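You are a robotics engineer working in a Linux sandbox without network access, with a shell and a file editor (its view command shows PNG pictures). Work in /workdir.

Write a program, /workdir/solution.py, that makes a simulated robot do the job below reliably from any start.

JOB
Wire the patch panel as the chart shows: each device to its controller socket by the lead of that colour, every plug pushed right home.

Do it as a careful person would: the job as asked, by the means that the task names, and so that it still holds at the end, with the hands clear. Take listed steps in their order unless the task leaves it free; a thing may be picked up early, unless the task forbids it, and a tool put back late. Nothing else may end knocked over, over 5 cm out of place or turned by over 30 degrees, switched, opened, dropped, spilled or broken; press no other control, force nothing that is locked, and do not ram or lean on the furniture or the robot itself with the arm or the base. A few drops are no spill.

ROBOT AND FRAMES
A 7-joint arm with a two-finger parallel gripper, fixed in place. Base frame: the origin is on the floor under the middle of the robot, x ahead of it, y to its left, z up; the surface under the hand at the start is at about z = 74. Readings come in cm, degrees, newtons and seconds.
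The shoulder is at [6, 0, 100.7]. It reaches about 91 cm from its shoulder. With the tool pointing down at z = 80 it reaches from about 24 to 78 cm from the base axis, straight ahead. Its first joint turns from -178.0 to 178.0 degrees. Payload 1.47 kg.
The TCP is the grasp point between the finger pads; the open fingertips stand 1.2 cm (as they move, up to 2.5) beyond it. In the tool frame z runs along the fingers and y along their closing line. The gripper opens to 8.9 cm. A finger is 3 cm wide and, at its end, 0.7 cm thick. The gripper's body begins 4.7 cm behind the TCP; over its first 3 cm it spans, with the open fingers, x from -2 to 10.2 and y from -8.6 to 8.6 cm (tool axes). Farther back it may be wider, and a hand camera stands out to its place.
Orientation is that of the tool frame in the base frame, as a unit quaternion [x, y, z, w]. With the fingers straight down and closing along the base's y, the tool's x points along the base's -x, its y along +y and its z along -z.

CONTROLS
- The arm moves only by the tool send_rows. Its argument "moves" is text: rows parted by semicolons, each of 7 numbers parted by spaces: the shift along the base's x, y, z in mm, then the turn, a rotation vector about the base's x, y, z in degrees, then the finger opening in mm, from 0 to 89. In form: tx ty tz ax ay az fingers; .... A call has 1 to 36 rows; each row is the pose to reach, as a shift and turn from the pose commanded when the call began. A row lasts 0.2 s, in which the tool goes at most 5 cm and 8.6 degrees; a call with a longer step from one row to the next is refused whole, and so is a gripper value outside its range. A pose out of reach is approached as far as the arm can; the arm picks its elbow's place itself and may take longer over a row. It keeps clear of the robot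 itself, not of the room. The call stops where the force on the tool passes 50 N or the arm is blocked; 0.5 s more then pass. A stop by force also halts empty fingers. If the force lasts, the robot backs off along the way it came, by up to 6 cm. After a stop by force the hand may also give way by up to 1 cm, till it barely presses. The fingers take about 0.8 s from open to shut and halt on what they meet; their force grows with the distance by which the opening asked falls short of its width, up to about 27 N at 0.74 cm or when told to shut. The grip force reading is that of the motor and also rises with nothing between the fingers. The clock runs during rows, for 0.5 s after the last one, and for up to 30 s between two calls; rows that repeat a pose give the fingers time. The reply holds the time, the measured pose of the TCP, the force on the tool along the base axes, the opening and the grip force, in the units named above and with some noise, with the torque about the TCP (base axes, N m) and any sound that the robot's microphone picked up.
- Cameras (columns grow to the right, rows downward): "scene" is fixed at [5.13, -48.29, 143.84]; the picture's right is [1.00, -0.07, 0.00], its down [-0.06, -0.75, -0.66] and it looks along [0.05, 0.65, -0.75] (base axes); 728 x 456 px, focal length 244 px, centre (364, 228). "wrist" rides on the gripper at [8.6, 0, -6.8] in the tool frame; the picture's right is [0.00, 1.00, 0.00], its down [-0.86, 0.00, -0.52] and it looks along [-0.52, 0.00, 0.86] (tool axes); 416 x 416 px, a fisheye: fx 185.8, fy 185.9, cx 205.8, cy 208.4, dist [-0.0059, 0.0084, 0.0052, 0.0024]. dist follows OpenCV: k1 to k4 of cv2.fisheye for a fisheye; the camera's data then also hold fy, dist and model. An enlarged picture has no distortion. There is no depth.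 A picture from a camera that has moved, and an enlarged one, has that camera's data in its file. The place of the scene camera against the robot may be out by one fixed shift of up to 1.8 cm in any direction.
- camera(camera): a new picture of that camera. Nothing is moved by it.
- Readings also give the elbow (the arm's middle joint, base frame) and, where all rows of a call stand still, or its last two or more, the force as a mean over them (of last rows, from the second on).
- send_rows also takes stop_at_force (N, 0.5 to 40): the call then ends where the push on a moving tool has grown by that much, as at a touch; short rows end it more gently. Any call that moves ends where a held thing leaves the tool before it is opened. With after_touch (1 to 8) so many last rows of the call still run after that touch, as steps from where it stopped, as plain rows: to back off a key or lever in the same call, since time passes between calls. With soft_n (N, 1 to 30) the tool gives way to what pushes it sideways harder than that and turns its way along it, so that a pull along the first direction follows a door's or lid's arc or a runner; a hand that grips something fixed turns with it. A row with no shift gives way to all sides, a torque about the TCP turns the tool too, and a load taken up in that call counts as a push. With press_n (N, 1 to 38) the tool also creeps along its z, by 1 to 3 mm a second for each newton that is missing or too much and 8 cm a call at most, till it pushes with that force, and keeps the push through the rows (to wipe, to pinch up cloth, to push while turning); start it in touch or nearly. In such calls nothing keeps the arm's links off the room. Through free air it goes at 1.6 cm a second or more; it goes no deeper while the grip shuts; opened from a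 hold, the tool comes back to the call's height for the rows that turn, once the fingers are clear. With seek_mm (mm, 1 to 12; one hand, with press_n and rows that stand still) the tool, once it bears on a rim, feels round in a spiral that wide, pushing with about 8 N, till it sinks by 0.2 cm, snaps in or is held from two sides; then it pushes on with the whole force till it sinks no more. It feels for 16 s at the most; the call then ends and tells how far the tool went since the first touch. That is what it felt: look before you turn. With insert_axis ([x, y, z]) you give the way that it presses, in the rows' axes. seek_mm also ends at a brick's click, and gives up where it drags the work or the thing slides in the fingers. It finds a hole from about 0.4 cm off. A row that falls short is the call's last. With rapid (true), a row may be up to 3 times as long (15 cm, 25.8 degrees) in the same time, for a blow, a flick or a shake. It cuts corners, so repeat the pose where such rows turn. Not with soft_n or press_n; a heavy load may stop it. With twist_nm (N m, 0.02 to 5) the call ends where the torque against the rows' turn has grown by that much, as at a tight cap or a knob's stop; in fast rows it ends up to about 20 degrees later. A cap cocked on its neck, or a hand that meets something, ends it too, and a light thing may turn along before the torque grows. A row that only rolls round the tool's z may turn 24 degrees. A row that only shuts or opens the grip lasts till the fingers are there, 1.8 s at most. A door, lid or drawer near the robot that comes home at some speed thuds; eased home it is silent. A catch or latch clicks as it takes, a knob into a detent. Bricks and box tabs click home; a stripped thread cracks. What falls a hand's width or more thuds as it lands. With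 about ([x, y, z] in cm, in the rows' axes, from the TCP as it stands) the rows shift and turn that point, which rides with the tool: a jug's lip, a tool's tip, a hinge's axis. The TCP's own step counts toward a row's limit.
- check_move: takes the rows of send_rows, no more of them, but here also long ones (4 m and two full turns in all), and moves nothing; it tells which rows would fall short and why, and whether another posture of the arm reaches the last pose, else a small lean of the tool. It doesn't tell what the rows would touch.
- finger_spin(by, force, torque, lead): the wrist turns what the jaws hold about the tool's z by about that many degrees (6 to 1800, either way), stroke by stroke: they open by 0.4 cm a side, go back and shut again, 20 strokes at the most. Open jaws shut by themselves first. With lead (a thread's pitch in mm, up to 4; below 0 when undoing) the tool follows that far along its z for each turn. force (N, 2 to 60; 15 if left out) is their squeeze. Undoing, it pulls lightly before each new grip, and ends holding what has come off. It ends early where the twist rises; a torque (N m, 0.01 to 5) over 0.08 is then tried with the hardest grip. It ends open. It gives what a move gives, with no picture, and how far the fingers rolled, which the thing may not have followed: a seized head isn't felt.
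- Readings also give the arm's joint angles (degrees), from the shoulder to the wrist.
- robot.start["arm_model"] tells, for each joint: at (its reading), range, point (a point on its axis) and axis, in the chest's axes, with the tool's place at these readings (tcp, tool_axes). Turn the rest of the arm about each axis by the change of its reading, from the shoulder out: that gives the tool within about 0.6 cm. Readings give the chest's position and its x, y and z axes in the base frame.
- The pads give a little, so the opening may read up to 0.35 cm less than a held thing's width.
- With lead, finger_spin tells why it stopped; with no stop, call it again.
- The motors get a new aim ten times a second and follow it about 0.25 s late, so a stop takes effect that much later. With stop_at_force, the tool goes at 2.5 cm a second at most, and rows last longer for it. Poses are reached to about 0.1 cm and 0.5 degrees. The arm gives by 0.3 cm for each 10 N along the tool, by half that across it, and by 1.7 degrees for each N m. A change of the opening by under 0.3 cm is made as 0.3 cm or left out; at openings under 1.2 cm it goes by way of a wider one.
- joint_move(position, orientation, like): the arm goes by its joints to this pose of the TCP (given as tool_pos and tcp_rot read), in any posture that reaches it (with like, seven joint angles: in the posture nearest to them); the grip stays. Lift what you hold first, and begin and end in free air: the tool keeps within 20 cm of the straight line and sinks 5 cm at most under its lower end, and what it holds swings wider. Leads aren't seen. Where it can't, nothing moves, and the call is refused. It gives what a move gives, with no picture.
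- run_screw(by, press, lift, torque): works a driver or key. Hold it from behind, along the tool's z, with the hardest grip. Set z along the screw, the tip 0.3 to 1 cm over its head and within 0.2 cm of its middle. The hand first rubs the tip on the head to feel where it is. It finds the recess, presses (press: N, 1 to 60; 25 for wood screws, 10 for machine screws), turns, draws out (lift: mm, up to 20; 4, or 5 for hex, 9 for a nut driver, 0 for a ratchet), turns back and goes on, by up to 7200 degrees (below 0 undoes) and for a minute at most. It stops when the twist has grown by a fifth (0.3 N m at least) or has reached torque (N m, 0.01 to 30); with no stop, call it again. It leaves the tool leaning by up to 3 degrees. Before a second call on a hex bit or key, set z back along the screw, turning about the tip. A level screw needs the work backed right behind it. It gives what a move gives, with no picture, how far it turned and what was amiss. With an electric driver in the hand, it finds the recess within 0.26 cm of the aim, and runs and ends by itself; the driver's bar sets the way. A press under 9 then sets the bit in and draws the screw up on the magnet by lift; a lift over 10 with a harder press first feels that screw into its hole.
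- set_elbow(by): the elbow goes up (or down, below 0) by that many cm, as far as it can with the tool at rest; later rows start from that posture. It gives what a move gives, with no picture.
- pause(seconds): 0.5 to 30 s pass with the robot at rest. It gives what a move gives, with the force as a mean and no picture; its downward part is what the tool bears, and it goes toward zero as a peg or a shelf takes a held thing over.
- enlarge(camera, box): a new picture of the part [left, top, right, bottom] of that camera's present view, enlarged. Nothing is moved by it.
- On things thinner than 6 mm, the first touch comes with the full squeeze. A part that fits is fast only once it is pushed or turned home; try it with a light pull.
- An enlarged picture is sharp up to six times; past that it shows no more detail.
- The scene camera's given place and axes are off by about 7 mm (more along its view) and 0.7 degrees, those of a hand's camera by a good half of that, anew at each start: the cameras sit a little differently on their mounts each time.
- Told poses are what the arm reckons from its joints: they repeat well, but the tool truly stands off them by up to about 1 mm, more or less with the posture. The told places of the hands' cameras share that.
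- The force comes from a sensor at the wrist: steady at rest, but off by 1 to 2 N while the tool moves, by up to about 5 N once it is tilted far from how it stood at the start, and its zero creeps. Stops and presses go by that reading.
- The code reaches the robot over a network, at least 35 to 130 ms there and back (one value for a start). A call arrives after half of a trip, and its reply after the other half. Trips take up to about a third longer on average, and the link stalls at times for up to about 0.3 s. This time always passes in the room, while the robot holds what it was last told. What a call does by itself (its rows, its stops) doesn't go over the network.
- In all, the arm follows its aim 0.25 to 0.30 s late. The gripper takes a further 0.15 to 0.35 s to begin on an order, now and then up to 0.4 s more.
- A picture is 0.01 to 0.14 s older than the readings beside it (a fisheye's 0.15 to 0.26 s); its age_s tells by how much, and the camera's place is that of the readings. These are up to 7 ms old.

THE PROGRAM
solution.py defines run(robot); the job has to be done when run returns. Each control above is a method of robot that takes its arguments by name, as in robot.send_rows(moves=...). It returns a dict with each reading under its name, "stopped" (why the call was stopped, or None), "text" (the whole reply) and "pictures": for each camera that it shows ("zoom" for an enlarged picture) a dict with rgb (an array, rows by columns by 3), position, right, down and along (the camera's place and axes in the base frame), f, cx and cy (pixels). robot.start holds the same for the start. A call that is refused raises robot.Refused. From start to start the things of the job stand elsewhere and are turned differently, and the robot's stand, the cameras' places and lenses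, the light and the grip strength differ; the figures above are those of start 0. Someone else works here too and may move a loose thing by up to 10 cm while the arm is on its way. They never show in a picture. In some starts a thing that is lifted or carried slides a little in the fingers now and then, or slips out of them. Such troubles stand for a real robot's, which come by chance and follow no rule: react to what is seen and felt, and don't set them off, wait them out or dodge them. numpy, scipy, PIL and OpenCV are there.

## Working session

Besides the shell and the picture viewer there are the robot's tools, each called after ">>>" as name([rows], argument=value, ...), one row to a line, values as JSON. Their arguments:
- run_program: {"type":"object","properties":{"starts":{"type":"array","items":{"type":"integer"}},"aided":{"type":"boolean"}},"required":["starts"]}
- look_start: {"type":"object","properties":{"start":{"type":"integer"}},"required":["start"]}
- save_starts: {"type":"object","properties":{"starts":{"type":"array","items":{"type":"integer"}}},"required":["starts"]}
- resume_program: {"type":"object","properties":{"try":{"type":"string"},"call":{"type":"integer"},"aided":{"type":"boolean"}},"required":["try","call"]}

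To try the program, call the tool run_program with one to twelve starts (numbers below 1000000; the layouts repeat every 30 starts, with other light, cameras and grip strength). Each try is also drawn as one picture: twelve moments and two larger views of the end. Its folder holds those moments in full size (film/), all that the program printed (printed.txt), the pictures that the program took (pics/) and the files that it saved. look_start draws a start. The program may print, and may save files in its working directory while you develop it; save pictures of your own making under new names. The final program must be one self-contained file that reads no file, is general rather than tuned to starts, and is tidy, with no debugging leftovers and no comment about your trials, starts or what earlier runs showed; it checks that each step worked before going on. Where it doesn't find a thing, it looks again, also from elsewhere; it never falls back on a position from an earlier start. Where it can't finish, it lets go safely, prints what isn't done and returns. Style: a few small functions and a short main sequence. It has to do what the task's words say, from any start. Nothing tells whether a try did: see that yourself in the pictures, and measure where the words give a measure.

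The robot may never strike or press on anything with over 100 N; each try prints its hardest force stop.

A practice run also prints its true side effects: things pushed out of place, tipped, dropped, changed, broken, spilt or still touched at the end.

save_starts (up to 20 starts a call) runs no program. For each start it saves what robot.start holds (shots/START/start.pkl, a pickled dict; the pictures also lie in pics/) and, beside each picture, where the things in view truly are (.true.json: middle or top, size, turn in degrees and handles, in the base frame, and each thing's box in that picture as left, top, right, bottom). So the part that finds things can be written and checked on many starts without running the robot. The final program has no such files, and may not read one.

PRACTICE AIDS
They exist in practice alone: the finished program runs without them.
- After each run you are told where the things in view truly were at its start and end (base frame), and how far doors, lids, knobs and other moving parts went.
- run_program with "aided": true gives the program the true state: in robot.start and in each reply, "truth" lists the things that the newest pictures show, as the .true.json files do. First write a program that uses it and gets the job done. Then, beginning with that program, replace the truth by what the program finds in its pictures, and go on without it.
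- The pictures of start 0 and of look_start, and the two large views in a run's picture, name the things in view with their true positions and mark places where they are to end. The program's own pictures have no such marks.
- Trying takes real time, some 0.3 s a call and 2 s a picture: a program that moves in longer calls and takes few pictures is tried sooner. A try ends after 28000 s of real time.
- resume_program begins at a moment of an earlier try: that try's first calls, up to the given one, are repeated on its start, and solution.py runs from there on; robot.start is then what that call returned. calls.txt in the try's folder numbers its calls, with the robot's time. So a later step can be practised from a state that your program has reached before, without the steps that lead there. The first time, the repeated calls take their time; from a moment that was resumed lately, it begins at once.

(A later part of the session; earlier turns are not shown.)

```bash
cd /workdir && cat build.sh && wc -l src/* && cat src/00_head.py src/10_arm.py src/20_view.py
```

```text
#!/bin/bash
# build.sh [rel]
cd /workdir
if [ "$1" = rel ]; then cat src/*.py | grep -v '#DBG$' | sed 's/#REL //' | sed -E "s/, tag=''//; s/, tag\)/)/; s/, '(close|wide|find|cal|chart|held|near)'\)/)/" > solution.py
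else cat src/*.py > solution.py; fi
python -m py_compile solution.py && python -m pyflakes solution.py 2>/dev/null | grep -v 'imported but'; wc -l solution.py
  120 src/00_head.py
  174 src/10_arm.py
   53 src/20_view.py
   88 src/30_panel.py
  170 src/40_plugs.py
   54 src/42_held.py
   79 src/45_chart.py
  114 src/50_bench.py
  175 src/60_lay.py
  178 src/65_plug_in.py
  113 src/70_main.py
    9 src/90_debug.py
 1327 total
"""Wire the patch panel as its chart shows.

The plugs lie flat and the sockets face up.  Each lead is therefore laid out in front of the panel, and
each of its plugs is taken there with the hand nearly level, stood upright and pushed home.
Lengths are in cm and angles in degrees, in the base frame.
"""
import itertools
from collections import Counter
from dataclasses import dataclass

import cv2
import numpy as np
from scipy import ndimage
from scipy.optimize import least_squares, linear_sum_assignment
from scipy.spatial.transform import Rotation

TABLE = 74.0                                # height of the bench
CRUISE = 94.0                               # the empty hand travels this high, over plugs and cords
UP = np.array([0.0, 0.0, 1.0])
PITCH, ROW_GAP, PANEL_HEIGHT = 4.8, 7.0, 3.4
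PANEL_FRONT, PANEL_BACK, PANEL_HALF = -4.9, 15.1, 16.1      # edges, from the controller row's middle
RING, PIN_RADIUS = 0.925, 0.18              # radii of the ring printed round a socket, and of a plug's pin
BARREL, RADIUS, PIN, SLEEVE = 2.8, 0.65, 1.4, 0.9           # a plug: pin, barrel, then the cord's sleeve
TETHER = 31.0                               # how far a plug may be taken from its plugged-in mate
FINGER_TIP, FINGER_HALF = 2.5, 1.5          # the shut fingers' end, beyond the TCP and to each side
LEVEL = 62.0                                # the hand's pitch for taking a lying plug so that it can be stood up
OPEN = 2.4                                  # the jaws' opening round a plug


class Stuck(Exception):
    """A step of the job did not work."""


# ---------------------------------------------------------------- geometry

def unit(v):
    return np.asarray(v, float) / np.linalg.norm(v, axis=-1, keepdims=True)


def turn(axis, angle):
    return Rotation.from_euler(axis, angle, degrees=True).as_matrix()


def along(heading):
    return np.array([np.cos(np.radians(heading)), np.sin(np.radians(heading)), 0.0])


def bearing(v):
    return np.degrees(np.arctan2(v[1], v[0]))


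def wrap(angle):
    return (angle + 180) % 360 - 180


def apart(a, b):
    """The distance between two places, seen from above."""
    return np.hypot(a[0] - b[0], a[1] - b[1])


def at_height(point, z):
    return np.array([point[0], point[1], z])


def ramp(x, low, high):
    return np.clip((x - low) / (high - low), 0, 1)


def hand(heading, pitch=0.0, roll=0.0):
    """Tool axes: the camera's side faces `heading`, and the fingers swing towards it by `pitch`."""
    return turn("z", heading) @ turn("x", roll) @ turn("y", -pitch) @ np.diag([1.0, -1.0, -1.0])


def grid(centre, half, step, axes=np.eye(3)):
    """Points of a plane round `centre`: rows run along the first of the axes, columns along the second."""
    rows, columns = (np.arange(-round(h / step), round(h / step) + 1) * step for h in np.broadcast_to(half, 2))
    return centre + rows[:, None, None] * axes[:, 0] + columns[None, :, None] * axes[:, 1]


@dataclass
class Box:
    origin: np.ndarray
    axes: np.ndarray
    low: tuple
    high: tuple

    def holds(self, points, margin):
        local = (points - self.origin) @ self.axes
        return np.all((local > np.subtract(self.low, margin)) & (local < np.add(self.high, margin)), axis=-1)

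    def hides(self, eye, points):
        """Whether the lines of sight from `eye` to `points` pass through the box."""
        start, rays = (eye - self.origin) @ self.axes, (points - eye) @ self.axes + 1e-9
        first, second = (self.low - start) / rays, (self.high - start) / rays
        enter, leave = np.minimum(first, second).max(axis=-1), np.maximum(first, second).min(axis=-1)
        return (enter < leave) & (leave > 0) & (enter < 1.05)


def finger_shapes(opening):
    """Opposite corners, in the tool frame, of boxes that make up the fingers and the palm."""
    shapes, reach = [((-2.4, -5.2, -15), (2.4, 5.2, -4.6))], FINGER_TIP - 1.3 * (opening / 8.9) ** 2
    for side in (-1, 1):
        for width, end in ((0.75, reach), (1.4, reach - 0.9), (2.2, reach - 3.9), (5.0, reach - 5.4)):
            low, high = sorted(side * (opening / 2 + y) for y in (-0.05, width))
            shapes.append(((-1.55, low, -6), (1.55, high, end)))
    return shapes


HAND_SHAPES = [*finger_shapes(OPEN), ((7.5, -1.4, -10), (10.9, 1.4, -6.6)), ((-5.6, -1.6, -12), (-2, 1.6, -8.2)),
               ((-4, -5, -30), (4, 5, -14))]
HAND = np.array([point for low, high in HAND_SHAPES for point in itertools.product(
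    *(np.linspace(a, b, int((b - a) / 1.8) + 2) for a, b in zip(low, high)))])


import pickle, time, os  #DBG
np.set_printoptions(precision=2, suppress=True, linewidth=200, legacy='1.25')  #DBG
def log(*a):  #DBG
    line = ' '.join(str(np.round(float(x), 2)) if isinstance(x, (float, np.floating)) else f'<{x.colour} {x.centre} {bearing(x.axis):.0f} {x.score:.2f}>' if hasattr(x, 'colour') else str(x) for x in a)  #DBG
    if os.environ.get('ECHO'): print(line)  #DBG
    elif 'ECHO' not in os.environ: open('log.txt', 'a').write(line + '\n')  #DBG
# ---------------------------------------------------------------- the arm

class Arm:
    """The robot's moves in absolute poses, and a model of its joints to choose postures with."""

    def __init__(self, robot, obstacles):
        self.robot, self.obstacles = robot, obstacles
        self.note(robot.start)
        self.opening = min(self.width, 8.9)
        model, chest = robot.start["arm_model"], np.array(robot.start["chest axes"]).T
        self.home = np.radians(model["at"]), self.place, self.axes
        self.limits = np.radians(model["range"]).T
        self.pivots = np.array(model["point"]) @ chest.T + robot.start["chest position"]
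        self.hinges = np.array([unit(chest @ axis) for axis in model["axis"]])

    def note(self, reply):
        self.reply, self.width = reply, reply["gripper_width"]
        self.place = np.array(reply["tool_pos"], float)
        self.axes = Rotation.from_quat(reply["tcp_rot"]).as_matrix()
        log('   .', reply['clock'], self.place, reply['force'], self.width, reply['gripper_force'], np.round(reply['joint angles']).astype(int), (reply['stopped'] or '')[11:70], reply.get('heard') or '')  #DBG
        return reply

    @property
    def heading(self):
        return bearing(np.cross(UP, self.axes[:, 1]))

    def facing(self, point):
        return bearing(point - self.pivots[0])

    def forward(self, joints):
        """The tool's place and axes, and each joint's pivot and hinge."""
        rotation, shift, pivots, hinges = np.eye(3), np.zeros(3), [], []
        steps = Rotation.from_rotvec(self.hinges * (joints - self.home[0])[:, None]).as_matrix()
        for step, pivot, hinge in zip(steps, self.pivots, self.hinges):
            pivots.append(rotation @ pivot + shift)
            hinges.append(rotation @ hinge)
            shift, rotation = shift + rotation @ (pivot - step @ pivot), rotation @ step
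        return rotation @ self.home[1] + shift, rotation @ self.home[2], np.array(pivots), np.array(hinges)

    def posture(self, place, axes):
        """Joint angles in radians for a pose, with the elbow up and no joint near its end, or None."""
        low, high = self.limits
        roll = wrap(self.facing(place) - bearing(np.cross(UP, axes[:, 1])))
        joints = np.clip(np.radians([self.facing(place), 15, 0, 100, 0, 65, roll]), low + 0.2, high - 0.2)
        for count in range(70):
            tcp, tool, pivots, hinges = self.forward(joints)
            error = np.r_[(place - tcp) / 30, Rotation.from_matrix(axes @ tool.T).as_rotvec()]
            jacobian = np.vstack([np.cross(hinges, tcp - pivots).T / 30, hinges.T])
            inverse = jacobian.T @ np.linalg.inv(jacobian @ jacobian.T + 1e-3 * np.eye(6))
            wish = np.maximum(low + 0.4 - joints, 0) - np.maximum(joints - high + 0.4, 0)
            wish[2] -= 0.4 * joints[2]
            change = inverse @ error + (wish - inverse @ jacobian @ wish) * (count < 40)
            joints = np.clip(joints + change / max(1, np.abs(change).max() / 0.4), low + 0.1, high - 0.1)
            if np.abs(change).max() < 3e-4:
                break
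        return joints if np.linalg.norm(error) < 3e-3 and abs(joints[2]) < 1.1 and joints[3] > 0.55 else None

    def clear(self, place, axes, margin=0.3):
        points = place + HAND @ axes.T
        return not any(box.holds(points, margin).any() for box in self.obstacles)

    def overhead(self, place, axes):
        """The nearest place at travelling height over a pose, and the posture there; None if there is none."""
        for back in (0, 4, 8, 12):
            above = at_height(place, max(place[2], CRUISE)) - along(self.facing(place)) * back
            joints = self.posture(above, axes) if self.clear(above, axes, 2) else None
            if joints is not None:
                return above, joints
        return None

    def reaches(self, place, axes):
        return self.clear(place, axes) and self.posture(place, axes) is not None and self.overhead(place, axes) is not None

    def leaning(self, place, heading, pitch):
        """A pose in free air with this pitch, or with as much of it as the arm can manage there."""
        tilts = (hand(heading, pitch * share) for share in (1, 0.75, 0.5, 0.25))
        return place, next((axes for axes in tilts if self.posture(place, axes) is not None), hand(heading))

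    def send(self, shifts, twists, **options):
        moves = [[*10 * shift, *twist, 10 * self.opening] for shift, twist in zip(shifts, twists)]
        text = "; ".join(" ".join(f"{value:.2f}" for value in move) for move in moves)
        try:
            return self.note(self.robot.send_rows(moves=text, **options))["stopped"]
        except self.robot.Refused as refusal:
            log('REFUSED', refusal)  #DBG
            self.swing(self.place + UP, self.axes, np.radians(self.reply["joint angles"]))
            raise Stuck("a move was refused") from refusal

    def follow(self, poses, step=4.0, rest=0, **options):
        """Go through (place, axes) poses in straight lines; returns why the robot stopped, or None."""
        rows, (place, axes) = [], (self.place, self.axes)
        for goal, goal_axes in poses:
            twist = Rotation.from_matrix(goal_axes @ axes.T).as_rotvec()
            count = int(max(np.linalg.norm(goal - place) / step, np.degrees(np.linalg.norm(twist)) / 8)) + 1
            for share in np.arange(1, count + 1) / count:
                rows.append((place + (goal - place) * share, Rotation.from_rotvec(twist * share).as_matrix() @ axes))
            place, axes = goal, goal_axes
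        rows += rows[-1:] * rest
        for first in range(0, len(rows), 20):
            places, turns = (np.array(column) for column in zip(*rows[first:first + 20]))
            if self.send(places - self.place, Rotation.from_matrix(turns @ self.axes.T).as_rotvec(degrees=True), **options):
                return self.reply["stopped"]
            if np.linalg.norm(self.place - places[-1]) > 2 or Rotation.from_matrix(turns[-1] @ self.axes.T).magnitude() > 0.12:
                log('SHORT', self.place - places[-1], np.degrees(Rotation.from_matrix(turns[-1] @ self.axes.T).magnitude()))  #DBG
                return "the arm fell short"
        return None

    def go(self, place, axes=None, **options):
        return self.follow([(np.asarray(place, float), self.axes if axes is None else axes)], **options)

    def feel(self, place, axes=None, force=2.5):
        """Go slowly to a pose; returns whether something was touched on the way."""
        return bool(self.go(place, axes, step=0.3, stop_at_force=force))

    def strain(self, step, count):
        """Push the held plug up or down in steps, giving way to side loads; yields the load after each step."""
        rest, start, sent, load = np.array(self.reply["force"]), self.place, np.zeros(3), np.zeros(3)
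        try:
            for _ in range(count):
                shift = np.array([*np.clip(0.03 * load[:2], -0.12, 0.12), step])
                if self.send([shift] * 3, np.zeros((3, 3))):
                    return
                sent, load = sent + shift, self.reply["force"] - rest
                yield load[2]
        finally:
            if not self.reply["stopped"]:
                self.send([self.place - start - sent] * 2, np.zeros((2, 3)))

    def grip(self, opening):
        if abs(opening - self.opening) > 0.05:
            self.opening = opening
            self.go(self.place, rest=2)

    def holding(self):
        return self.opening == 0 and self.width > 0.12

    def rise(self):
        if self.place[2] < CRUISE - 0.5:
            above = self.overhead(self.place, self.axes)
            self.follow([(self.place + UP * min(5, CRUISE - self.place[2]), self.axes),
                         (above[0] if above else at_height(self.place, CRUISE), self.axes)])

    def swing(self, place, axes, joints):
        """Go to a pose by the joints; returns whether the robot did."""
        try:
            self.note(self.robot.joint_move(position=place.tolist(), like=np.degrees(joints).tolist(),
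                                            orientation=Rotation.from_matrix(axes).as_quat().tolist()))
        except self.robot.Refused as refusal:  #DBG
            log('REFUSED', refusal)  #DBG
        #REL except self.robot.Refused:
            return False
        return np.linalg.norm(self.place - place) < 1

    def withdraw(self):
        """Take the hand to a place near the robot from which it gets anywhere."""
        self.rise()
        place, axes = np.array([42.0, 0.0, CRUISE + 10]), hand(0)
        return self.swing(place, axes, self.posture(place, axes))

    def fly(self, place, axes):
        """Take the empty hand to a pose by way of a safe height, in the posture chosen for it."""
        goal = self.overhead(place, axes)
        if goal is None:
            raise Stuck("a place is out of reach")
        self.rise()
        above, joints = goal
        way = np.linspace(np.radians(self.reply["joint angles"]), joints, 12)[1:-1]
        if not (all(self.clear(*self.forward(on)[:2], 3) for on in way) and self.swing(above, axes, joints)):
            if not (self.withdraw() and self.swing(above, axes, joints)):
                raise Stuck("the arm found no way to a place")
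        if self.follow([(at_height(place, max(place[2], CRUISE - 8)), axes), (place, axes)], rest=1):
            raise Stuck("the arm was stopped on its way")


# ---------------------------------------------------------------- pictures

class View:
    """A picture with its camera's geometry; `mount` corrects the camera's told place and axes."""

    def __init__(self, picture, mount=np.zeros(6), fingers=()):
        self.picture, self.fingers = picture, fingers
        self.rgb = np.asarray(picture["rgb"], np.float32)
        told = np.column_stack([picture["right"], picture["down"], picture["along"]])
        self.origin = np.asarray(picture["position"]) + told @ mount[:3]
        self.axes = told @ Rotation.from_rotvec(mount[3:], degrees=True).as_matrix()
        self.focal = np.array([picture["f"], picture.get("fy", picture["f"])])
        self.centre = np.array([picture["cx"], picture["cy"]]) - 0.5

    def project(self, points):
        local = (np.asarray(points, float) - self.origin) @ self.axes
        side, depth = local[..., :2], local[..., 2:]
        if self.picture.get("dist") is None:
            return self.centre + self.focal * side / np.maximum(depth, 1e-3)
        reach = np.linalg.norm(side, axis=-1, keepdims=True) + 1e-9
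        angle = np.arctan2(reach, depth)
        return self.centre + self.focal * side / reach * angle * np.polyval([*self.picture["dist"][::-1], 1], angle ** 2)

    def sample(self, points):
        """The colours seen at a grid of points, NaN outside the picture."""
        return cv2.remap(self.rgb, np.float32(self.project(points)), None, cv2.INTER_LINEAR, borderValue=(np.nan,) * 3)

    def hidden(self, points, boxes):
        return np.any([np.zeros(points.shape[:-1], bool), *(box.hides(self.origin, points) for box in boxes)], axis=0)


def log_grey(rgb):
    return np.log(rgb.mean(axis=-1) + 8)


def chroma(rgb):
    """Log red and log blue against green."""
    logs = np.log(rgb + 8)
    return logs[..., [0, 2]] - logs[..., 1:2]


def blurred(image, size):
    return cv2.GaussianBlur(np.float32(image), (0, 0), size)


def shifted(image, offset):
    return cv2.warpAffine(image, np.float32([[1, 0, -offset[1]], [0, 1, -offset[0]]]), image.shape[::-1])


def disc(width):
    return cv2.getStructuringElement(cv2.MORPH_ELLIPSE, (round(width) | 1,) * 2)
```

```bash
cd /workdir && cat src/50_bench.py src/60_lay.py
```

```text
# ---------------------------------------------------------------- looking at the bench

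class Bench:
    """The arm, its hand camera, and what has been learned about the bench."""

    def __init__(self, robot):
        self.fixed, self.obstacles = [], []
        self.robot, self.arm = robot, Arm(robot, self.obstacles)
        self.lens = robot.start["pictures"]["wrist"]
        lens = View(self.lens)
        self.eye = (lens.origin - self.arm.place) @ self.arm.axes, self.arm.axes.T @ lens.axes
        self.mount = np.zeros(6)
        self.panel = self.white = self.wood = None
        self.chart = {}         # colour: (controller socket, device socket)
        self.wired = {}         # socket that has its plug: the pose in which the hand left it
        self.scans = []         # the newest wide views of the bench
        self.carried = None     # the colour of the lead last taken, and the hand's pitch at which it lies flat
        self.tail = None        # about where the mate of the last plug was left
        self.failed_at = []     # places at which taking a plug led to nothing
        self.setbacks = 0       # how many tries in a row have failed
        self.random = np.random.default_rng(0)
        self.count = 0  #DBG

    def chance(self):
        """A random cost that grows with the setbacks, so that a failed choice is not made again and again."""
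        return self.random.random() * (0.3 + self.setbacks)

    def update(self, *boxes):
        """Add fixed obstacles, and count the plugs that stand in the panel among them."""
        self.fixed += boxes
        standing = (Box(self.panel.socket(*s), np.eye(3), (-0.7, -0.7, 0), (0.7, 0.7, BARREL + SLEEVE)) for s in self.wired)
        self.obstacles[:] = [*self.fixed, *standing]

    def anchor(self, colour):
        """Where the lead's one plugged-in end is, or None."""
        return next((self.panel.socket(*s) for s in self.chart[colour] if s in self.wired), None)

    def look(self, centre, radius, tag=''):
        """An enlarged picture of the ball round `centre`."""
        arm = self.arm
        origin, axes = arm.place + arm.axes @ self.eye[0], arm.axes @ self.eye[1]
        lens = View({**self.lens, "position": origin, **dict(zip(("right", "down", "along"), axes.T))})
        half = min(lens.focal[0] * np.arctan(radius / np.linalg.norm(centre - origin)), 150)
        middle = np.clip(lens.project(centre), 45 + half, len(lens.rgb) - 45 - half)
        box = [int(value) for value in (*(middle - half), *(middle + half))]
        reply = self.robot.enlarge(camera="wrist", box=box)  #DBG
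        picture = reply["pictures"]["zoom"]  #DBG
        self.count += 1; log('  pic', self.count, tag, box)  #DBG
        pickle.dump(dict(tag=tag, pic=picture, tool=(arm.place, arm.axes, arm.width), mount=self.mount, centre=centre, radius=radius, panel=self.panel and (self.panel.origin, self.panel.yaw), white=self.white, wood=self.wood, wired=set(self.wired), boxes=[vars(b) for b in self.obstacles], truth=reply.get('truth'), clock=arm.reply['clock']), open(f'v{self.count:03d}_{tag}.pkl', 'wb'))  #DBG
        #REL picture = self.robot.enlarge(camera="wrist", box=box)["pictures"]["zoom"]
        return View(picture, self.mount, [Box(arm.place, arm.axes, *shape) for shape in finger_shapes(arm.width)])

    def patch(self, centre, radius, tag=''):
        """A picture of the bench round `centre`, in the plane of the lying plugs' axes."""
        centre = at_height(centre, TABLE + RADIUS)
        return Patch(self.look(centre, radius, tag), grid(centre, radius * 1.15, max(0.06, radius / 170)), self)

    def hover(self, point, height, heading=None):
        """Put the camera about `height` over a point, as near straight above it as the arm reaches."""
        facing = self.arm.facing(point)
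        for pitch, back in ((15, 0), (15, 5), (25, 10), (35, 16), (45, 24), (10, -6), (0, -12)):
            axes = hand(facing if heading is None else heading, pitch)
            place = at_height(point, TABLE + height) - axes @ self.eye[0] - along(facing) * back
            if self.arm.reaches(place, axes):
                return self.arm.fly(place, axes)
        raise Stuck("there is no view of a place")

    def scan(self, centre, radius=24):
        self.hover(centre, 1.45 * radius)
        self.scans = [self.patch(centre, radius, 'wide'), *self.scans[:2]]
        return self.scans[0]

    def survey_panel(self):
        """Find the panel, and use its sockets to calibrate the hand camera and its colours; returns views of it."""
        for side in (0, 20, -20):
            around = np.array([52.0, side, TABLE])
            self.hover(around, 36)
            panel = spot_panel(self.look(around, 30, 'find'), around)
            if panel is None:
                continue
            middle, pictures = panel.point(ROW_GAP / 2, 0), []
            for heading, pitch, back, left, up in ((0, 20, -10, 0, 22), (-75, 15, -6, 8, 18), (75, 15, -6, -8, 18),
                                                   (-80, 60, 0, 16, 15), (-120, -15, -4, -8, 15)):
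                self.arm.fly(panel.point(back, left, up), hand(panel.yaw + heading, pitch))
                pictures.append(self.look(middle, 15, 'cal').picture)
            fit = fit_panel(pictures, panel, self.mount)
            if fit is not None:
                self.panel, self.mount = fit
                self.update(*self.panel.boxes())
                views, axes = [View(picture, self.mount) for picture in pictures], turn("z", self.panel.yaw)
                strip = lambda *at: np.nanmedian(views[0].sample(grid(self.panel.point(*at), (0.6, 14), 0.2, axes)), (0, 1))
                self.white, self.wood = chroma(strip(ROW_GAP + 2, 0)), chroma(strip(PANEL_FRONT - 3, 0, -PANEL_HEIGHT))
                log('colours', self.white, self.wood)  #DBG
                return views
        raise Stuck("the panel was not found")

    def survey_chart(self, panel_views):
        """Find the chart behind the panel and read it."""
        for side in (0, 10, -10):
            self.arm.fly(self.panel.point(0, side, 25), hand(self.panel.yaw, 58))
            found = self.panel.point(PANEL_BACK + 5, side, -PANEL_HEIGHT), self.panel.yaw
            for radius in (38, 25, 24):
                axes = chart_axes(found[1])
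                middle = found[0] - axes[:, 0] * 12
                view = self.look(middle, radius, 'chart')
                found = spot_chart(Patch(view, grid(middle, (20, radius), radius / 200, axes), self)) or found
            self.chart = read_chart(view, *found, self.panel, panel_views, self.white)
            log('chart at', found, self.chart)  #DBG
            if self.chart:
                corners = (-CHART_HEIGHT - 0.5, -CHART_HALF - 0.7, -15), (0.5, CHART_HALF + 0.7, 0.5)
                return self.update(Box(found[0], chart_axes(found[1]), *corners))
        raise Stuck("the chart could not be read")


# ---------------------------------------------------------------- laying leads out

HANG = TABLE + 36.5                         # a lead that is held this high hangs clear of the others
TILTS = sorted(itertools.product((0, -12, 12, -24, 24, -34, 34), (0, -10, 10)), key=lambda t: abs(t[0]) + 1.5 * abs(t[1]))


def find_again(bench, thing, radius):
    """Take a closer look at a plug or a piece of cord; returns it with the picture."""
    patch = bench.patch(thing.centre, radius, 'close')
    if isinstance(thing, Cord):
        found = spot_cord(patch, thing.colour, thing.centre, radius / 2)
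    else:
        found = min(spot_plugs(patch, thing.colour), key=lambda plug: apart(plug.centre, thing.centre), default=None)
        found = found and fit_plug(found, patch)
    log('again', thing, '->', found)  #DBG
    if found is None:
        raise Stuck(f"the {thing.colour} lead is not where it was")
    return found, patch


def pinch_pose(point, heading, pitch, roll):
    """The pose in which the fingertips stand on the bench on both sides of something that lies at `point`."""
    axes = hand(heading, pitch, roll)
    drop = np.abs(axes[2]) @ [FINGER_HALF, OPEN / 2 + 0.7, FINGER_TIP]
    middle = point + along(heading) * np.sign(pitch) * ramp(abs(pitch), 12, 30)
    return middle + axes[:, 2] * (TABLE + drop - middle[2]) / axes[2, 2], axes


def pinch_angles(arm, thing, swing=0, near=None):
    """The hand's heading, pitch and roll for taking a thing from above and then turning it by `swing`."""
    wrist = lambda heading: wrap(arm.facing(thing.centre) - heading)
    headings = sorted((thing.heading, thing.heading + 180), key=lambda h: max(abs(wrist(h)), abs(wrist(h) - swing)))
    if near is not None:
        headings = [near + wrap(2 * (thing.heading - near)) / 2]
    for heading, (pitch, roll) in itertools.product(headings, TILTS):
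        if abs(wrist(heading)) < 165 and arm.reaches(*pinch_pose(thing.centre, heading, pitch, roll)):
            return heading, pitch, roll
    raise Stuck(f"the {thing.colour} lead is out of reach")


def pinch(bench, thing, swing):
    """Take a lying plug or piece of cord from above; returns it as it lay."""
    arm = bench.arm
    arm.grip(1.4 if isinstance(thing, Cord) else OPEN - 0.3)
    angles = pinch_angles(arm, thing, swing)
    for move, height, radius in ((arm.fly, 10, 7), (arm.go, 3.2, 4)):
        place, axes = pinch_pose(thing.centre, *angles)
        move(place - axes[:, 2] * height, axes)
        thing, patch = find_again(bench, thing, radius)
        angles = pinch_angles(arm, thing, swing, near=arm.heading)
    shifts = np.array([0] if isinstance(thing, Cord) else [0, 0.5, -0.5, 1.0, -1.0, 1.5, -1.5, -2.0])
    points = thing.centre + shifts[:, None] * thing.axis
    crowded = crowding(patch, points, thing.heading)
    blocked = [not arm.clear(*pinch_pose(point, *angles)) for point in points]
    doubt = 0.02 * bench.setbacks * bench.random.random(len(points))
    log('pinch', np.round(angles), crowded)  #DBG
    place, axes = pinch_pose(points[np.argmin(crowded + 0.015 * np.abs(shifts) + blocked + doubt)], *angles)
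    arm.go(place - axes[:, 2] * 2.2, axes)
    arm.feel(place + axes[:, 2] * 0.4)
    log('pinch touch', arm.place - place)  #DBG
    if arm.place[2] > place[2] + 0.7:
        raise Stuck(f"the fingers found no room beside the {thing.colour} lead")
    arm.go(arm.place + UP * 0.08)
    arm.grip(0)
    if not 0.12 < arm.width < 2 * RADIUS + 0.25:
        arm.grip(OPEN)
        raise Stuck(f"the fingers did not get the {thing.colour} lead alone")
    bench.carried = thing.colour, angles[1]
    return thing


def level_pose(centre, heading):
    """The pose for taking a lying plug by the rear of its barrel, so that the fingers stay over the panel later."""
    axes = hand(heading, LEVEL)
    corner = at_height(centre, TABLE) - along(heading) * 0.7
    return corner - axes @ [-FINGER_HALF, 0, FINGER_TIP], axes


def level_heading(arm, centre, heading, skews=(0, -6, 6, -12, 12)):
    """A heading close to this one at which the level hand gets to a plug, or None."""
    for skew in skews:
        pose, sideways = level_pose(centre, heading + skew), wrap(heading + skew)
        handy = 55 < abs(sideways) < 150 and abs(arm.facing(centre) - sideways) < 160 and arm.clear(*pose, 0.5)
        joints = arm.posture(*pose) if handy else None
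        if joints is not None and joints[5] > 0.5 and abs(joints[4]) < 2 and arm.overhead(*pose) is not None:
            return sideways
    return None


def tail_place(bench, spot, heading):
    """Where the other end of a loose lead is put, for the held one to lie at `spot` with this heading."""
    return np.array([bench.panel.origin[0] + PANEL_FRONT - 16, spot[1] - np.sign(heading) * 32, spot[2]])


def free_place(bench, colour, start, sides=(-1, 1)):
    """A place in front of the panel and a heading, at which a plug will lie well for the level hand."""
    panel, anchor, options = bench.panel, bench.anchor(colour), []
    others = [(patch, patch.others(colour) + patch.strange * patch.seen) for patch in bench.scans]

    def clutter(point):
        return max((patch.mean(image, point, 0, *[np.arange(-4, 4.1, 0.25)] * 2) for patch, image in others), default=0)

    for back, left, side in itertools.product((10, 13, 16), range(-36, 37, 3), sides):
        spot = at_height(panel.point(PANEL_FRONT - back, left), TABLE + RADIUS)
        if anchor is None:
            heading, tail = side * 112, tail_place(bench, spot, side)
            socket = at_height(panel.socket(*bench.chart[colour][0]), spot[2])
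            dragged = socket + unit(tail - socket) * min(apart(tail, socket), TETHER - 5)
            cost = 20 * clutter(tail) + 40 * clutter(dragged) + 20 * clutter((tail + spot) / 2)
            cost += apart(tail, start) / 30 + abs(side * (spot - socket)[1] - 14) / 8
        elif side * (spot - anchor)[1] > 0 and TETHER - 7 < apart(spot, anchor) < TETHER:
            heading = side * np.clip(abs(bearing(spot - anchor)) - 10, 100, 125)
            cost = apart(spot, start) / 20 + (TETHER - apart(spot, anchor)) / 8
        else:
            continue
        options.append((cost + 80 * clutter(spot) + abs(back - 13) / 12 + bench.chance(), spot, heading))
    options.sort(key=lambda option: option[0])
    for slack in (20, 8):
        for cost, spot, heading in options[:25]:
            if all(level_heading(bench.arm, spot, heading + change, (0,)) is not None for change in (-slack, slack)):
                log('place', spot, heading, cost, slack)  #DBG
                return spot, heading
    return options[0][1:]


def within_tether(point, anchor):
    """The nearest place to `point` to which a lead reaches from its plugged-in end."""
    if anchor is None or apart(point, anchor) < TETHER - 2:
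        return point
    return at_height(anchor + (point - anchor) * (TETHER - 2) / apart(point, anchor), point[2])


def put_down(bench, spot, heading, swing, by_way_of=()):
    """Carry the held end of a lead to `spot`, turning it by `swing`, so that its cord trails straight behind it."""
    arm, (colour, pitch) = bench.arm, bench.carried
    anchor, first = bench.anchor(colour), arm.heading
    if anchor is None:
        tail = at_height(tail_place(bench, spot, heading), HANG)
        stops = [tail + (at_height(spot, HANG) - tail) * share for share in (0.05, 0.3)]
    else:
        stops = [within_tether(np.array([spot[0], y, TABLE + 12]), anchor) for y in (arm.place[1], spot[1])]
    way = [(within_tether(arm.place - arm.axes[:, 2] * 7, anchor), arm.axes), *by_way_of]
    way += [arm.leaning(stop, first + swing * share, pitch) for stop, share in zip(stops, (0.5, 1))]
    if arm.follow([*way, (at_height(spot, TABLE + 7), hand(first + swing, pitch))], step=3.2) or not arm.holding():
        raise Stuck(f"the {colour} lead did not stay in the hand")
    arm.feel(at_height(spot, TABLE + 2))
    arm.grip(2.5 * OPEN)
    arm.go(arm.place + UP * 10, step=2, rest=1)
    arm.grip(OPEN)


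def lay_out(bench, thing):
    """Move a lead, by a plug or its cord, to the free bench before the panel; returns the plug that lies there."""
    arm, anchor = bench.arm, bench.anchor(thing.colour)
    spot, heading = free_place(bench, thing.colour, thing.centre)
    orbit = 0 if anchor is None else bearing(spot - anchor) % 360 - bearing(thing.centre - anchor) % 360
    needed = lambda lying: orbit + wrap(heading - lying.heading - orbit)
    travel = arm.facing(spot) - arm.facing(thing.centre)
    thing = pinch(bench, thing, needed(thing) - travel)
    wrist = wrap(arm.facing(thing.centre) - arm.heading) + travel
    put_down(bench, spot, heading, wrist - np.clip(wrist - needed(thing), -155, 155))
    laid = find_again(bench, Plug(spot, along(heading), thing.colour), 7)
    log('laid', wrap(laid[0].heading - heading), apart(laid[0].centre, spot))  #DBG
    return laid


def lay_back(bench):
    """Lift what the hand holds off the panel and lay it out on the bench again."""
    arm, (colour, pitch) = bench.arm, bench.carried
    spot, heading = free_place(bench, colour, arm.place, [np.sign(arm.heading)])
    height = HANG + 9 if bench.anchor(colour) is None else TABLE + 19
    high = at_height((arm.place + spot) / 2, height)
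    put_down(bench, spot, heading, heading - arm.heading, [arm.leaning(high, arm.heading, min(pitch, 40))])
```

```bash
cd /workdir && cat src/65_plug_in.py src/70_main.py src/90_debug.py
```

```text
# ---------------------------------------------------------------- plugging in

def ready(bench, plug, patch):
    """The heading at which the level hand can take a plug just where it lies, or None."""
    crowded = crowding(patch, plug.centre, plug.heading, RADIUS + 0.35, np.linspace(-2.2, 0.4, 9))
    heading = level_heading(bench.arm, plug.centre, plug.heading) if crowded < 0.08 + 0.02 * bench.setbacks else None
    log('ready', plug, crowded, heading)  #DBG
    return heading


def take_level(bench, plug, heading):
    """Take a lying plug by the rear of its barrel with the level hand; returns how it sits in the fingers."""
    arm = bench.arm
    arm.grip(OPEN)
    place, axes = level_pose(plug.centre, heading)
    arm.fly(place + UP * 3.5, axes)
    for _ in range(3):
        plug, patch = find_again(bench, plug, 4.5)
        heading = ready(bench, plug, patch)
        if heading is None:
            break
        place, axes = level_pose(plug.centre, heading)
        arm.go(place + UP * 2, axes)
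        arm.feel(place - UP * 0.3)
        log('level touch', arm.place - place)  #DBG
        if arm.place[2] < place[2] + 0.2:
            arm.go(at_height(place, arm.place[2] + 0.06), axes)
            arm.grip(0)
            bench.carried = plug.colour, LEVEL
            front = plug.centre + along(heading) * BARREL / 2
            lying = Held((front - arm.place) @ arm.axes, along(heading) @ arm.axes)
            held = fit_held(bench.look(front, 3, 'held'), arm, lying, tilt=0.42)
            log('held', arm.width, held)  #DBG
            if abs(arm.width - 2 * RADIUS) < 0.1 and held.score > 0.55 and 0.35 < held.standoff < 1.6:
                return held
            arm.grip(OPEN)
        arm.go(arm.place + UP * 3.5, rest=1)
    raise Stuck(f"the {plug.colour} plug could not be taken straight")


def stand_up(bench, colour, socket, held):
    """Lift the held plug, turn its pin down and bring it over its socket.

    A lead's first plug comes in low from the front, which leaves its mate on the bench.  The second comes
    from high up behind the socket, which lays the slack of the cord there and not under the plug.
    """
    arm, anchor, target = bench.arm, bench.anchor(colour), bench.panel.socket(*socket)
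    if anchor is None:
        low = (held.upright(target + offset, np.sign(arm.heading) * 118) for offset in ([-10, 0, 3.5], UP * 1.8))
        stopped = arm.follow([(arm.place + UP * 7, arm.axes), *low], step=3)
    else:
        heading = np.copysign(130, (target - anchor)[1]) * (-1) ** (bench.setbacks // 2)
        behind, leaning = -along(heading), hand(heading, -15)
        lift = [(within_tether(arm.place + UP * 10, anchor), arm.axes),
                arm.leaning(anchor + [-9, 0, 18], 0.4 * (arm.heading + heading), 20)]
        sweep = [(anchor + behind * 12 + UP * 23, hand(0.7 * heading))]
        drop = [(target + behind * 9 + UP * 9 - leaning @ held.tip, leaning), held.upright(target + UP * 5.5, heading)]
        stopped = arm.follow(lift, step=3) or arm.follow(sweep, step=1, stop_at_force=5) or arm.follow(drop, step=3)
    if stopped or not arm.holding():
        raise Stuck(f"the {colour} plug did not get to its socket")


def look_at_pin(bench, held, socket, standing=False):
    """See how the plug sits in the fingers now; a pin that stands on the panel also shows how far off it is."""
    arm, target = bench.arm, bench.panel.socket(*socket)
    view = bench.look(target + UP * 0.7, 3, 'miss' if standing else 'near')  #DBG
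    #REL view = bench.look(target + UP * 0.7, 3)
    seen = fit_held(view, arm, held)
    ring, share = find_ring(view, target, socket[0], 0.3)
    log('pin', socket, seen, 'ring', (ring - target)[:2], share)  #DBG
    if seen.score < 0.65:
        return held
    if not standing:
        return seen
    ray = arm.place + arm.axes @ (seen.tip - seen.axis * PIN_RADIUS) - view.origin
    ball = view.origin + ray * (target[2] + PIN_RADIUS - view.origin[2]) / ray[2] - (ring - target) * (share > 0.6)
    tip = (at_height(ball, target[2]) - arm.place) @ arm.axes
    axis = unit(tip - seen.front + seen.axis * BARREL * 0.75)
    log('contact', (ball - target) @ turn("z", arm.heading), Held(tip - axis * PIN, axis))  #DBG
    return Held(tip - axis * PIN, axis)


def wipe(bench, held, target, sense):
    """Circle the pin round a socket as widely as there is room, to push away a cord that lies there."""
    arm, angles = bench.arm, np.arange(0, 720, 20)
    place, axes = held.upright(target + UP * 0.15, arm.heading)

    def free(shift):
        return arm.clear(place + shift, axes) and not any(box.holds(target + shift + UP * 2, 1) for box in bench.obstacles)

    rooms = [next((r - 0.3 for r in np.arange(0.9, 4.2, 0.3) if not free(along(sense * a) * r)), 4) for a in angles[:18]]
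    radii = np.minimum(np.tile(ndimage.minimum_filter1d(rooms, 3, mode="wrap"), 2), 0.3 + angles / 90)
    log('wipe', radii[18:])  #DBG
    circle = [(place + along(sense * angle) * radius, axes) for angle, radius in zip(angles, radii)]
    arm.follow([(place, axes), *circle, (place, axes)], step=1, stop_at_force=4)
    arm.go(arm.place + UP * 0.8)


def push_home(arm, held, target):
    """Push the held plug down at `target`; returns how deep its pin went, and whether it went right home.

    A plug that goes home snaps: it is heard, it jumps in, and the load on it drops.  On a cord it does not jump.
    """
    depth = lambda: (target - arm.place - arm.axes @ held.tip)[2]
    arm.go(*held.upright(at_height(target, target[2] + max(-depth(), 0.3)), arm.heading))
    arm.feel(*held.upright(target - UP * 0.9, arm.heading), force=2)
    heard, jumped, before = False, False, (0, depth())
    trace = []  #DBG
    for load in arm.strain(-0.2, 20):
        trace.append(f'{depth():.2f}:{load:.0f}' + '*' * ("snap" in str(arm.reply.get("heard"))))  #DBG
        heard = heard or "snap" in str(arm.reply.get("heard"))
        jumped = jumped or before[0] > max(9, load + 0.8) and depth() > before[1] + 0.18
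        before = load, depth()
        if load > (11 if heard else np.interp(depth(), (0.25, 0.5, 0.75), (6, 9, 19))):
            break
    log('SEAT', heard, jumped, *trace)  #DBG
    return depth(), heard and jumped and depth() > 1.1


def draw_out(arm, lift):
    """Lift the held plug by this much, out of a socket."""
    clear = arm.place[2] + lift
    for _ in arm.strain(0.3, 12):
        if arm.place[2] > clear - 0.6:
            break
    arm.go(at_height(arm.place, clear))


def leave_panel(arm):
    """Let go and back away, without taking a cord along."""
    arm.grip(OPEN)
    start, back = arm.place - arm.axes[:, 2] * 3.5, -along(arm.heading)
    for aside in (0, 0, 2.5, 5, -3):
        clear = start + back * aside
        if not arm.follow([(clear, arm.axes), (at_height(clear, CRUISE), arm.axes)], step=0.5, stop_at_force=3.5):
            return
        log('SNAG', aside, arm.place - start)  #DBG


def plug_in(bench, colour, socket, held):
    """Put the held plug into its socket and push it home."""
    arm, target = bench.arm, bench.panel.socket(*socket)
    stand_up(bench, colour, socket, held)
    arm.feel(*held.upright(target + UP, arm.heading), force=4)
    held, misses, wipes = look_at_pin(bench, held, socket), 0, 0
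    while misses < 6 and wipes < 3 and arm.holding() and 0.15 < held.standoff < 2 and (arm.axes @ held.axis)[2] < -0.9:
        depth, home = push_home(arm, held, target + along(140 * misses) * 0.15 * (misses > 2))
        if home:
            bench.wired[socket] = arm.place, arm.axes
            bench.update()
            return leave_panel(arm)
        if -0.45 < depth < 0.45:
            held, misses = look_at_pin(bench, held, socket, standing=True), misses + 1
        else: bench.look(target + UP, 3.5, 'jam')  #DBG
        draw_out(arm, max(depth, 0) + 0.8)
        if abs(depth) >= 0.45 or misses % 2 == 0:
            wipe(bench, held, target, (-1) ** wipes)
            held, wipes = look_at_pin(bench, held, socket), wipes + 1
    raise Stuck(f"the {colour} plug did not go home")


def unplug(bench, colour, socket):
    """Draw a plug out of its socket and lay its lead out afresh."""
    arm, (place, axes) = bench.arm, bench.wired.pop(socket)
    bench.update()
    arm.grip(OPEN)
    arm.fly(place - axes[:, 2] * 6, axes)
    arm.feel(place, force=5)
    arm.grip(0)
    log('UNPLUG', socket, arm.place - place, arm.width)  #DBG
    if arm.holding():
        bench.carried = colour, LEVEL
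        draw_out(arm, PIN + 1)
    if not arm.holding():
        raise Stuck(f"the {colour} plug could not be drawn out")
    lay_back(bench)


# ---------------------------------------------------------------- the job

def zones(panel):
    """Places to look at: before the panel, left and right of it, and then farther out."""
    left = panel.origin[1]
    near = [panel.point(-14, 0), (55, (left + 72) / 2), (55, (left - 72) / 2)]
    return [at_height(point, TABLE) for point in (*near, (38, 38), (38, -38), (66, 45), (66, -45))]


def effort(bench, patches, patch, plug):
    """How unpromising it is to go on with this plug now."""
    crowded = min(crowding(patch, plug.centre + np.outer([0, 0.8, -0.8], plug.axis), plug.heading))
    strange = patch.mean(patch.strange, plug.centre, 0, *[np.linspace(-3, 3, 9)] * 2)
    buried = any(covered(other, plug.colour) for other in patches)
    outer = abs(bench.chart[plug.colour][1][1] - 2.5)       # cords come to lie over the devices next to their own
    distance = apart(plug.centre, bench.panel.point(-16, 0))
    in_the_way = abs(plug.centre - bench.panel.origin)[1] < 26 and plug.centre[0] < bench.panel.origin[0] - 7
    failed = sum(apart(plug.centre, place) < 2 for place in bench.failed_at)
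    log('  effort', plug, crowded, strange, buried, distance, failed)  #DBG
    doubt = 40 * strange + 10 * (1 - plug.score) + 3 * failed
    return doubt + 12 * crowded + 2.5 * buried + 0.5 * outer + distance / 25 - 2 * in_the_way * (plug.score > 0.8)


def in_reach(arm, thing):
    try:
        return bool(pinch_angles(arm, thing))
    except Stuck:
        return False


def choose_plug(bench, colours):
    """The loose plug of these colours that is best to go on with, and its picture; failing that a piece of cord."""
    anchor, places, patches, seen = bench.anchor(colours[0]), zones(bench.panel), [], []
    if anchor is not None:
        places = [anchor + [-14, np.clip((bench.tail - anchor)[1], -14, 14), 0], *sorted(places[:3], key=lambda p: apart(p, anchor))]
    for place in places:
        patches.append(bench.scan(place))
        seen += [(plug, patches[-1]) for colour in colours for plug in spot_plugs(patches[-1], colour)
                 if anchor is None or apart(plug.centre, anchor) < TETHER + 14]
        if anchor is not None or len(patches) >= 3:
            costs = [effort(bench, patches, patch, plug) for plug, patch in seen]
            for n in np.argsort(costs):
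                if costs[n] < (7 if len(patches) < len(places) else 11) and in_reach(bench.arm, seen[n][0]):
                    return seen[n]
    for patch, colour in itertools.product(patches, colours if anchor is None else ()):
        cord = spot_cord(patch, colour, patch.points.mean(axis=(0, 1)), 30)
        if cord and effort(bench, patches, patch, cord) < 11 and in_reach(bench.arm, cord):
            return cord, patch
    return None, None


def wire_one(bench):
    """Put one more plug home: the mate of the last one, or else the first of another lead."""
    ends = {colour: [s for s in sockets if s in bench.wired] for colour, sockets in bench.chart.items()}
    begun = [colour for colour in ends if len(ends[colour]) == 1][:1]
    plug, patch = choose_plug(bench, begun or [colour for colour in ends if not ends[colour]])
    if begun and (plug is None or ends[begun[0]][0][0] == 1 or bench.setbacks % 5 == 4):
        unplug(bench, begun[0], ends[begun[0]][0])
        raise Stuck(f"the {begun[0]} lead has to be begun again")
    if plug is None:
        raise Stuck("no plug could be found to take")
    socket = bench.chart[plug.colour][len(begun)]
    log('PLUG', plug, socket)  #DBG
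    heading = ready(bench, plug, patch) if begun or plug.centre[0] < bench.panel.origin[0] - 12 and bench.setbacks % 2 else None
    bench.failed_at.append(plug.centre)
    for _ in range(2):
        if heading is None:
            plug, patch = lay_out(bench, plug)
            heading = ready(bench, plug, patch)
            bench.failed_at[-1] = plug.centre
    if heading is None:
        raise Stuck(f"the {plug.colour} plug would not lie well")
    bench.tail = plug.centre - along(heading) * 30
    held = take_level(bench, plug, heading)
    bench.failed_at.pop()
    plug_in(bench, plug.colour, socket, held)


def let_go(bench):
    """Put away what the hand still holds, and take the hand up."""
    arm = bench.arm
    if arm.holding():
        try:
            lay_back(bench)
        except Stuck:
            if arm.holding():
                arm.feel(at_height(arm.place, TABLE + 2))
    leave_panel(arm) if arm.place[2] < TABLE + 10 else arm.grip(OPEN)


def run(robot):
    bench = Bench(robot)
    pickle.dump(robot.start, open('start.pkl', 'wb'))  #DBG
    try:
        bench.survey_chart(bench.survey_panel())
        for _ in range(36):
            if len(bench.wired) == len(SOCKETS):
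                break
            try:
                wire_one(bench)
                bench.setbacks = 0
                debug_scene(bench, 'ok')  #DBG
            except Stuck as trouble:
                log('STUCK', trouble)  #DBG
                debug_scene(bench, 'fail')  #DBG
                bench.setbacks += 1
                let_go(bench)
            if bench.arm.reply['clock'] > 2400 or bench.setbacks > 8: break  #DBG
        debug_end(bench)  #DBG
        bench.arm.withdraw()
    except Stuck as trouble:
        print("Stopped:", trouble)
    print('wired', len(bench.wired))  #DBG
def debug_scene(b,tag):  #DBG
    v=View(b.robot.start['pictures']['scene']); c=b.panel.point(-5,0,2); uv=v.project(c); r=v.focal[0]*32/np.linalg.norm(c-v.origin)  #DBG
    rep=b.robot.enlarge(camera='scene',box=[int(max(0,uv[0]-r)),int(max(0,uv[1]-r*.75)),int(min(728,uv[0]+r)),int(min(456,uv[1]+r*.75))]); b.count+=1  #DBG
    pickle.dump(dict(pic=rep['pictures']['zoom']),open(f'v{b.count:03d}_s{tag}.pkl','wb'))  #DBG
    log('scene',b.count,tag,[t['centre'] for t in rep.get('truth',[]) if t['name']=='plug' and t['centre'][2]>77])  #DBG
def debug_end(b):  #DBG
    for h,p,at in ((0,15,(-6,0,20)),(-90,30,(0,12,14)),(90,30,(0,-12,14)),(-40,50,(-10,10,13)),(40,50,(-10,-10,13))):  #DBG
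        try: b.arm.fly(b.panel.point(*at),hand(h,p)); b.look(b.panel.point(3.5,0,1),16,'end')  #DBG
        except Stuck as e: log('end view',e)  #DBG
```

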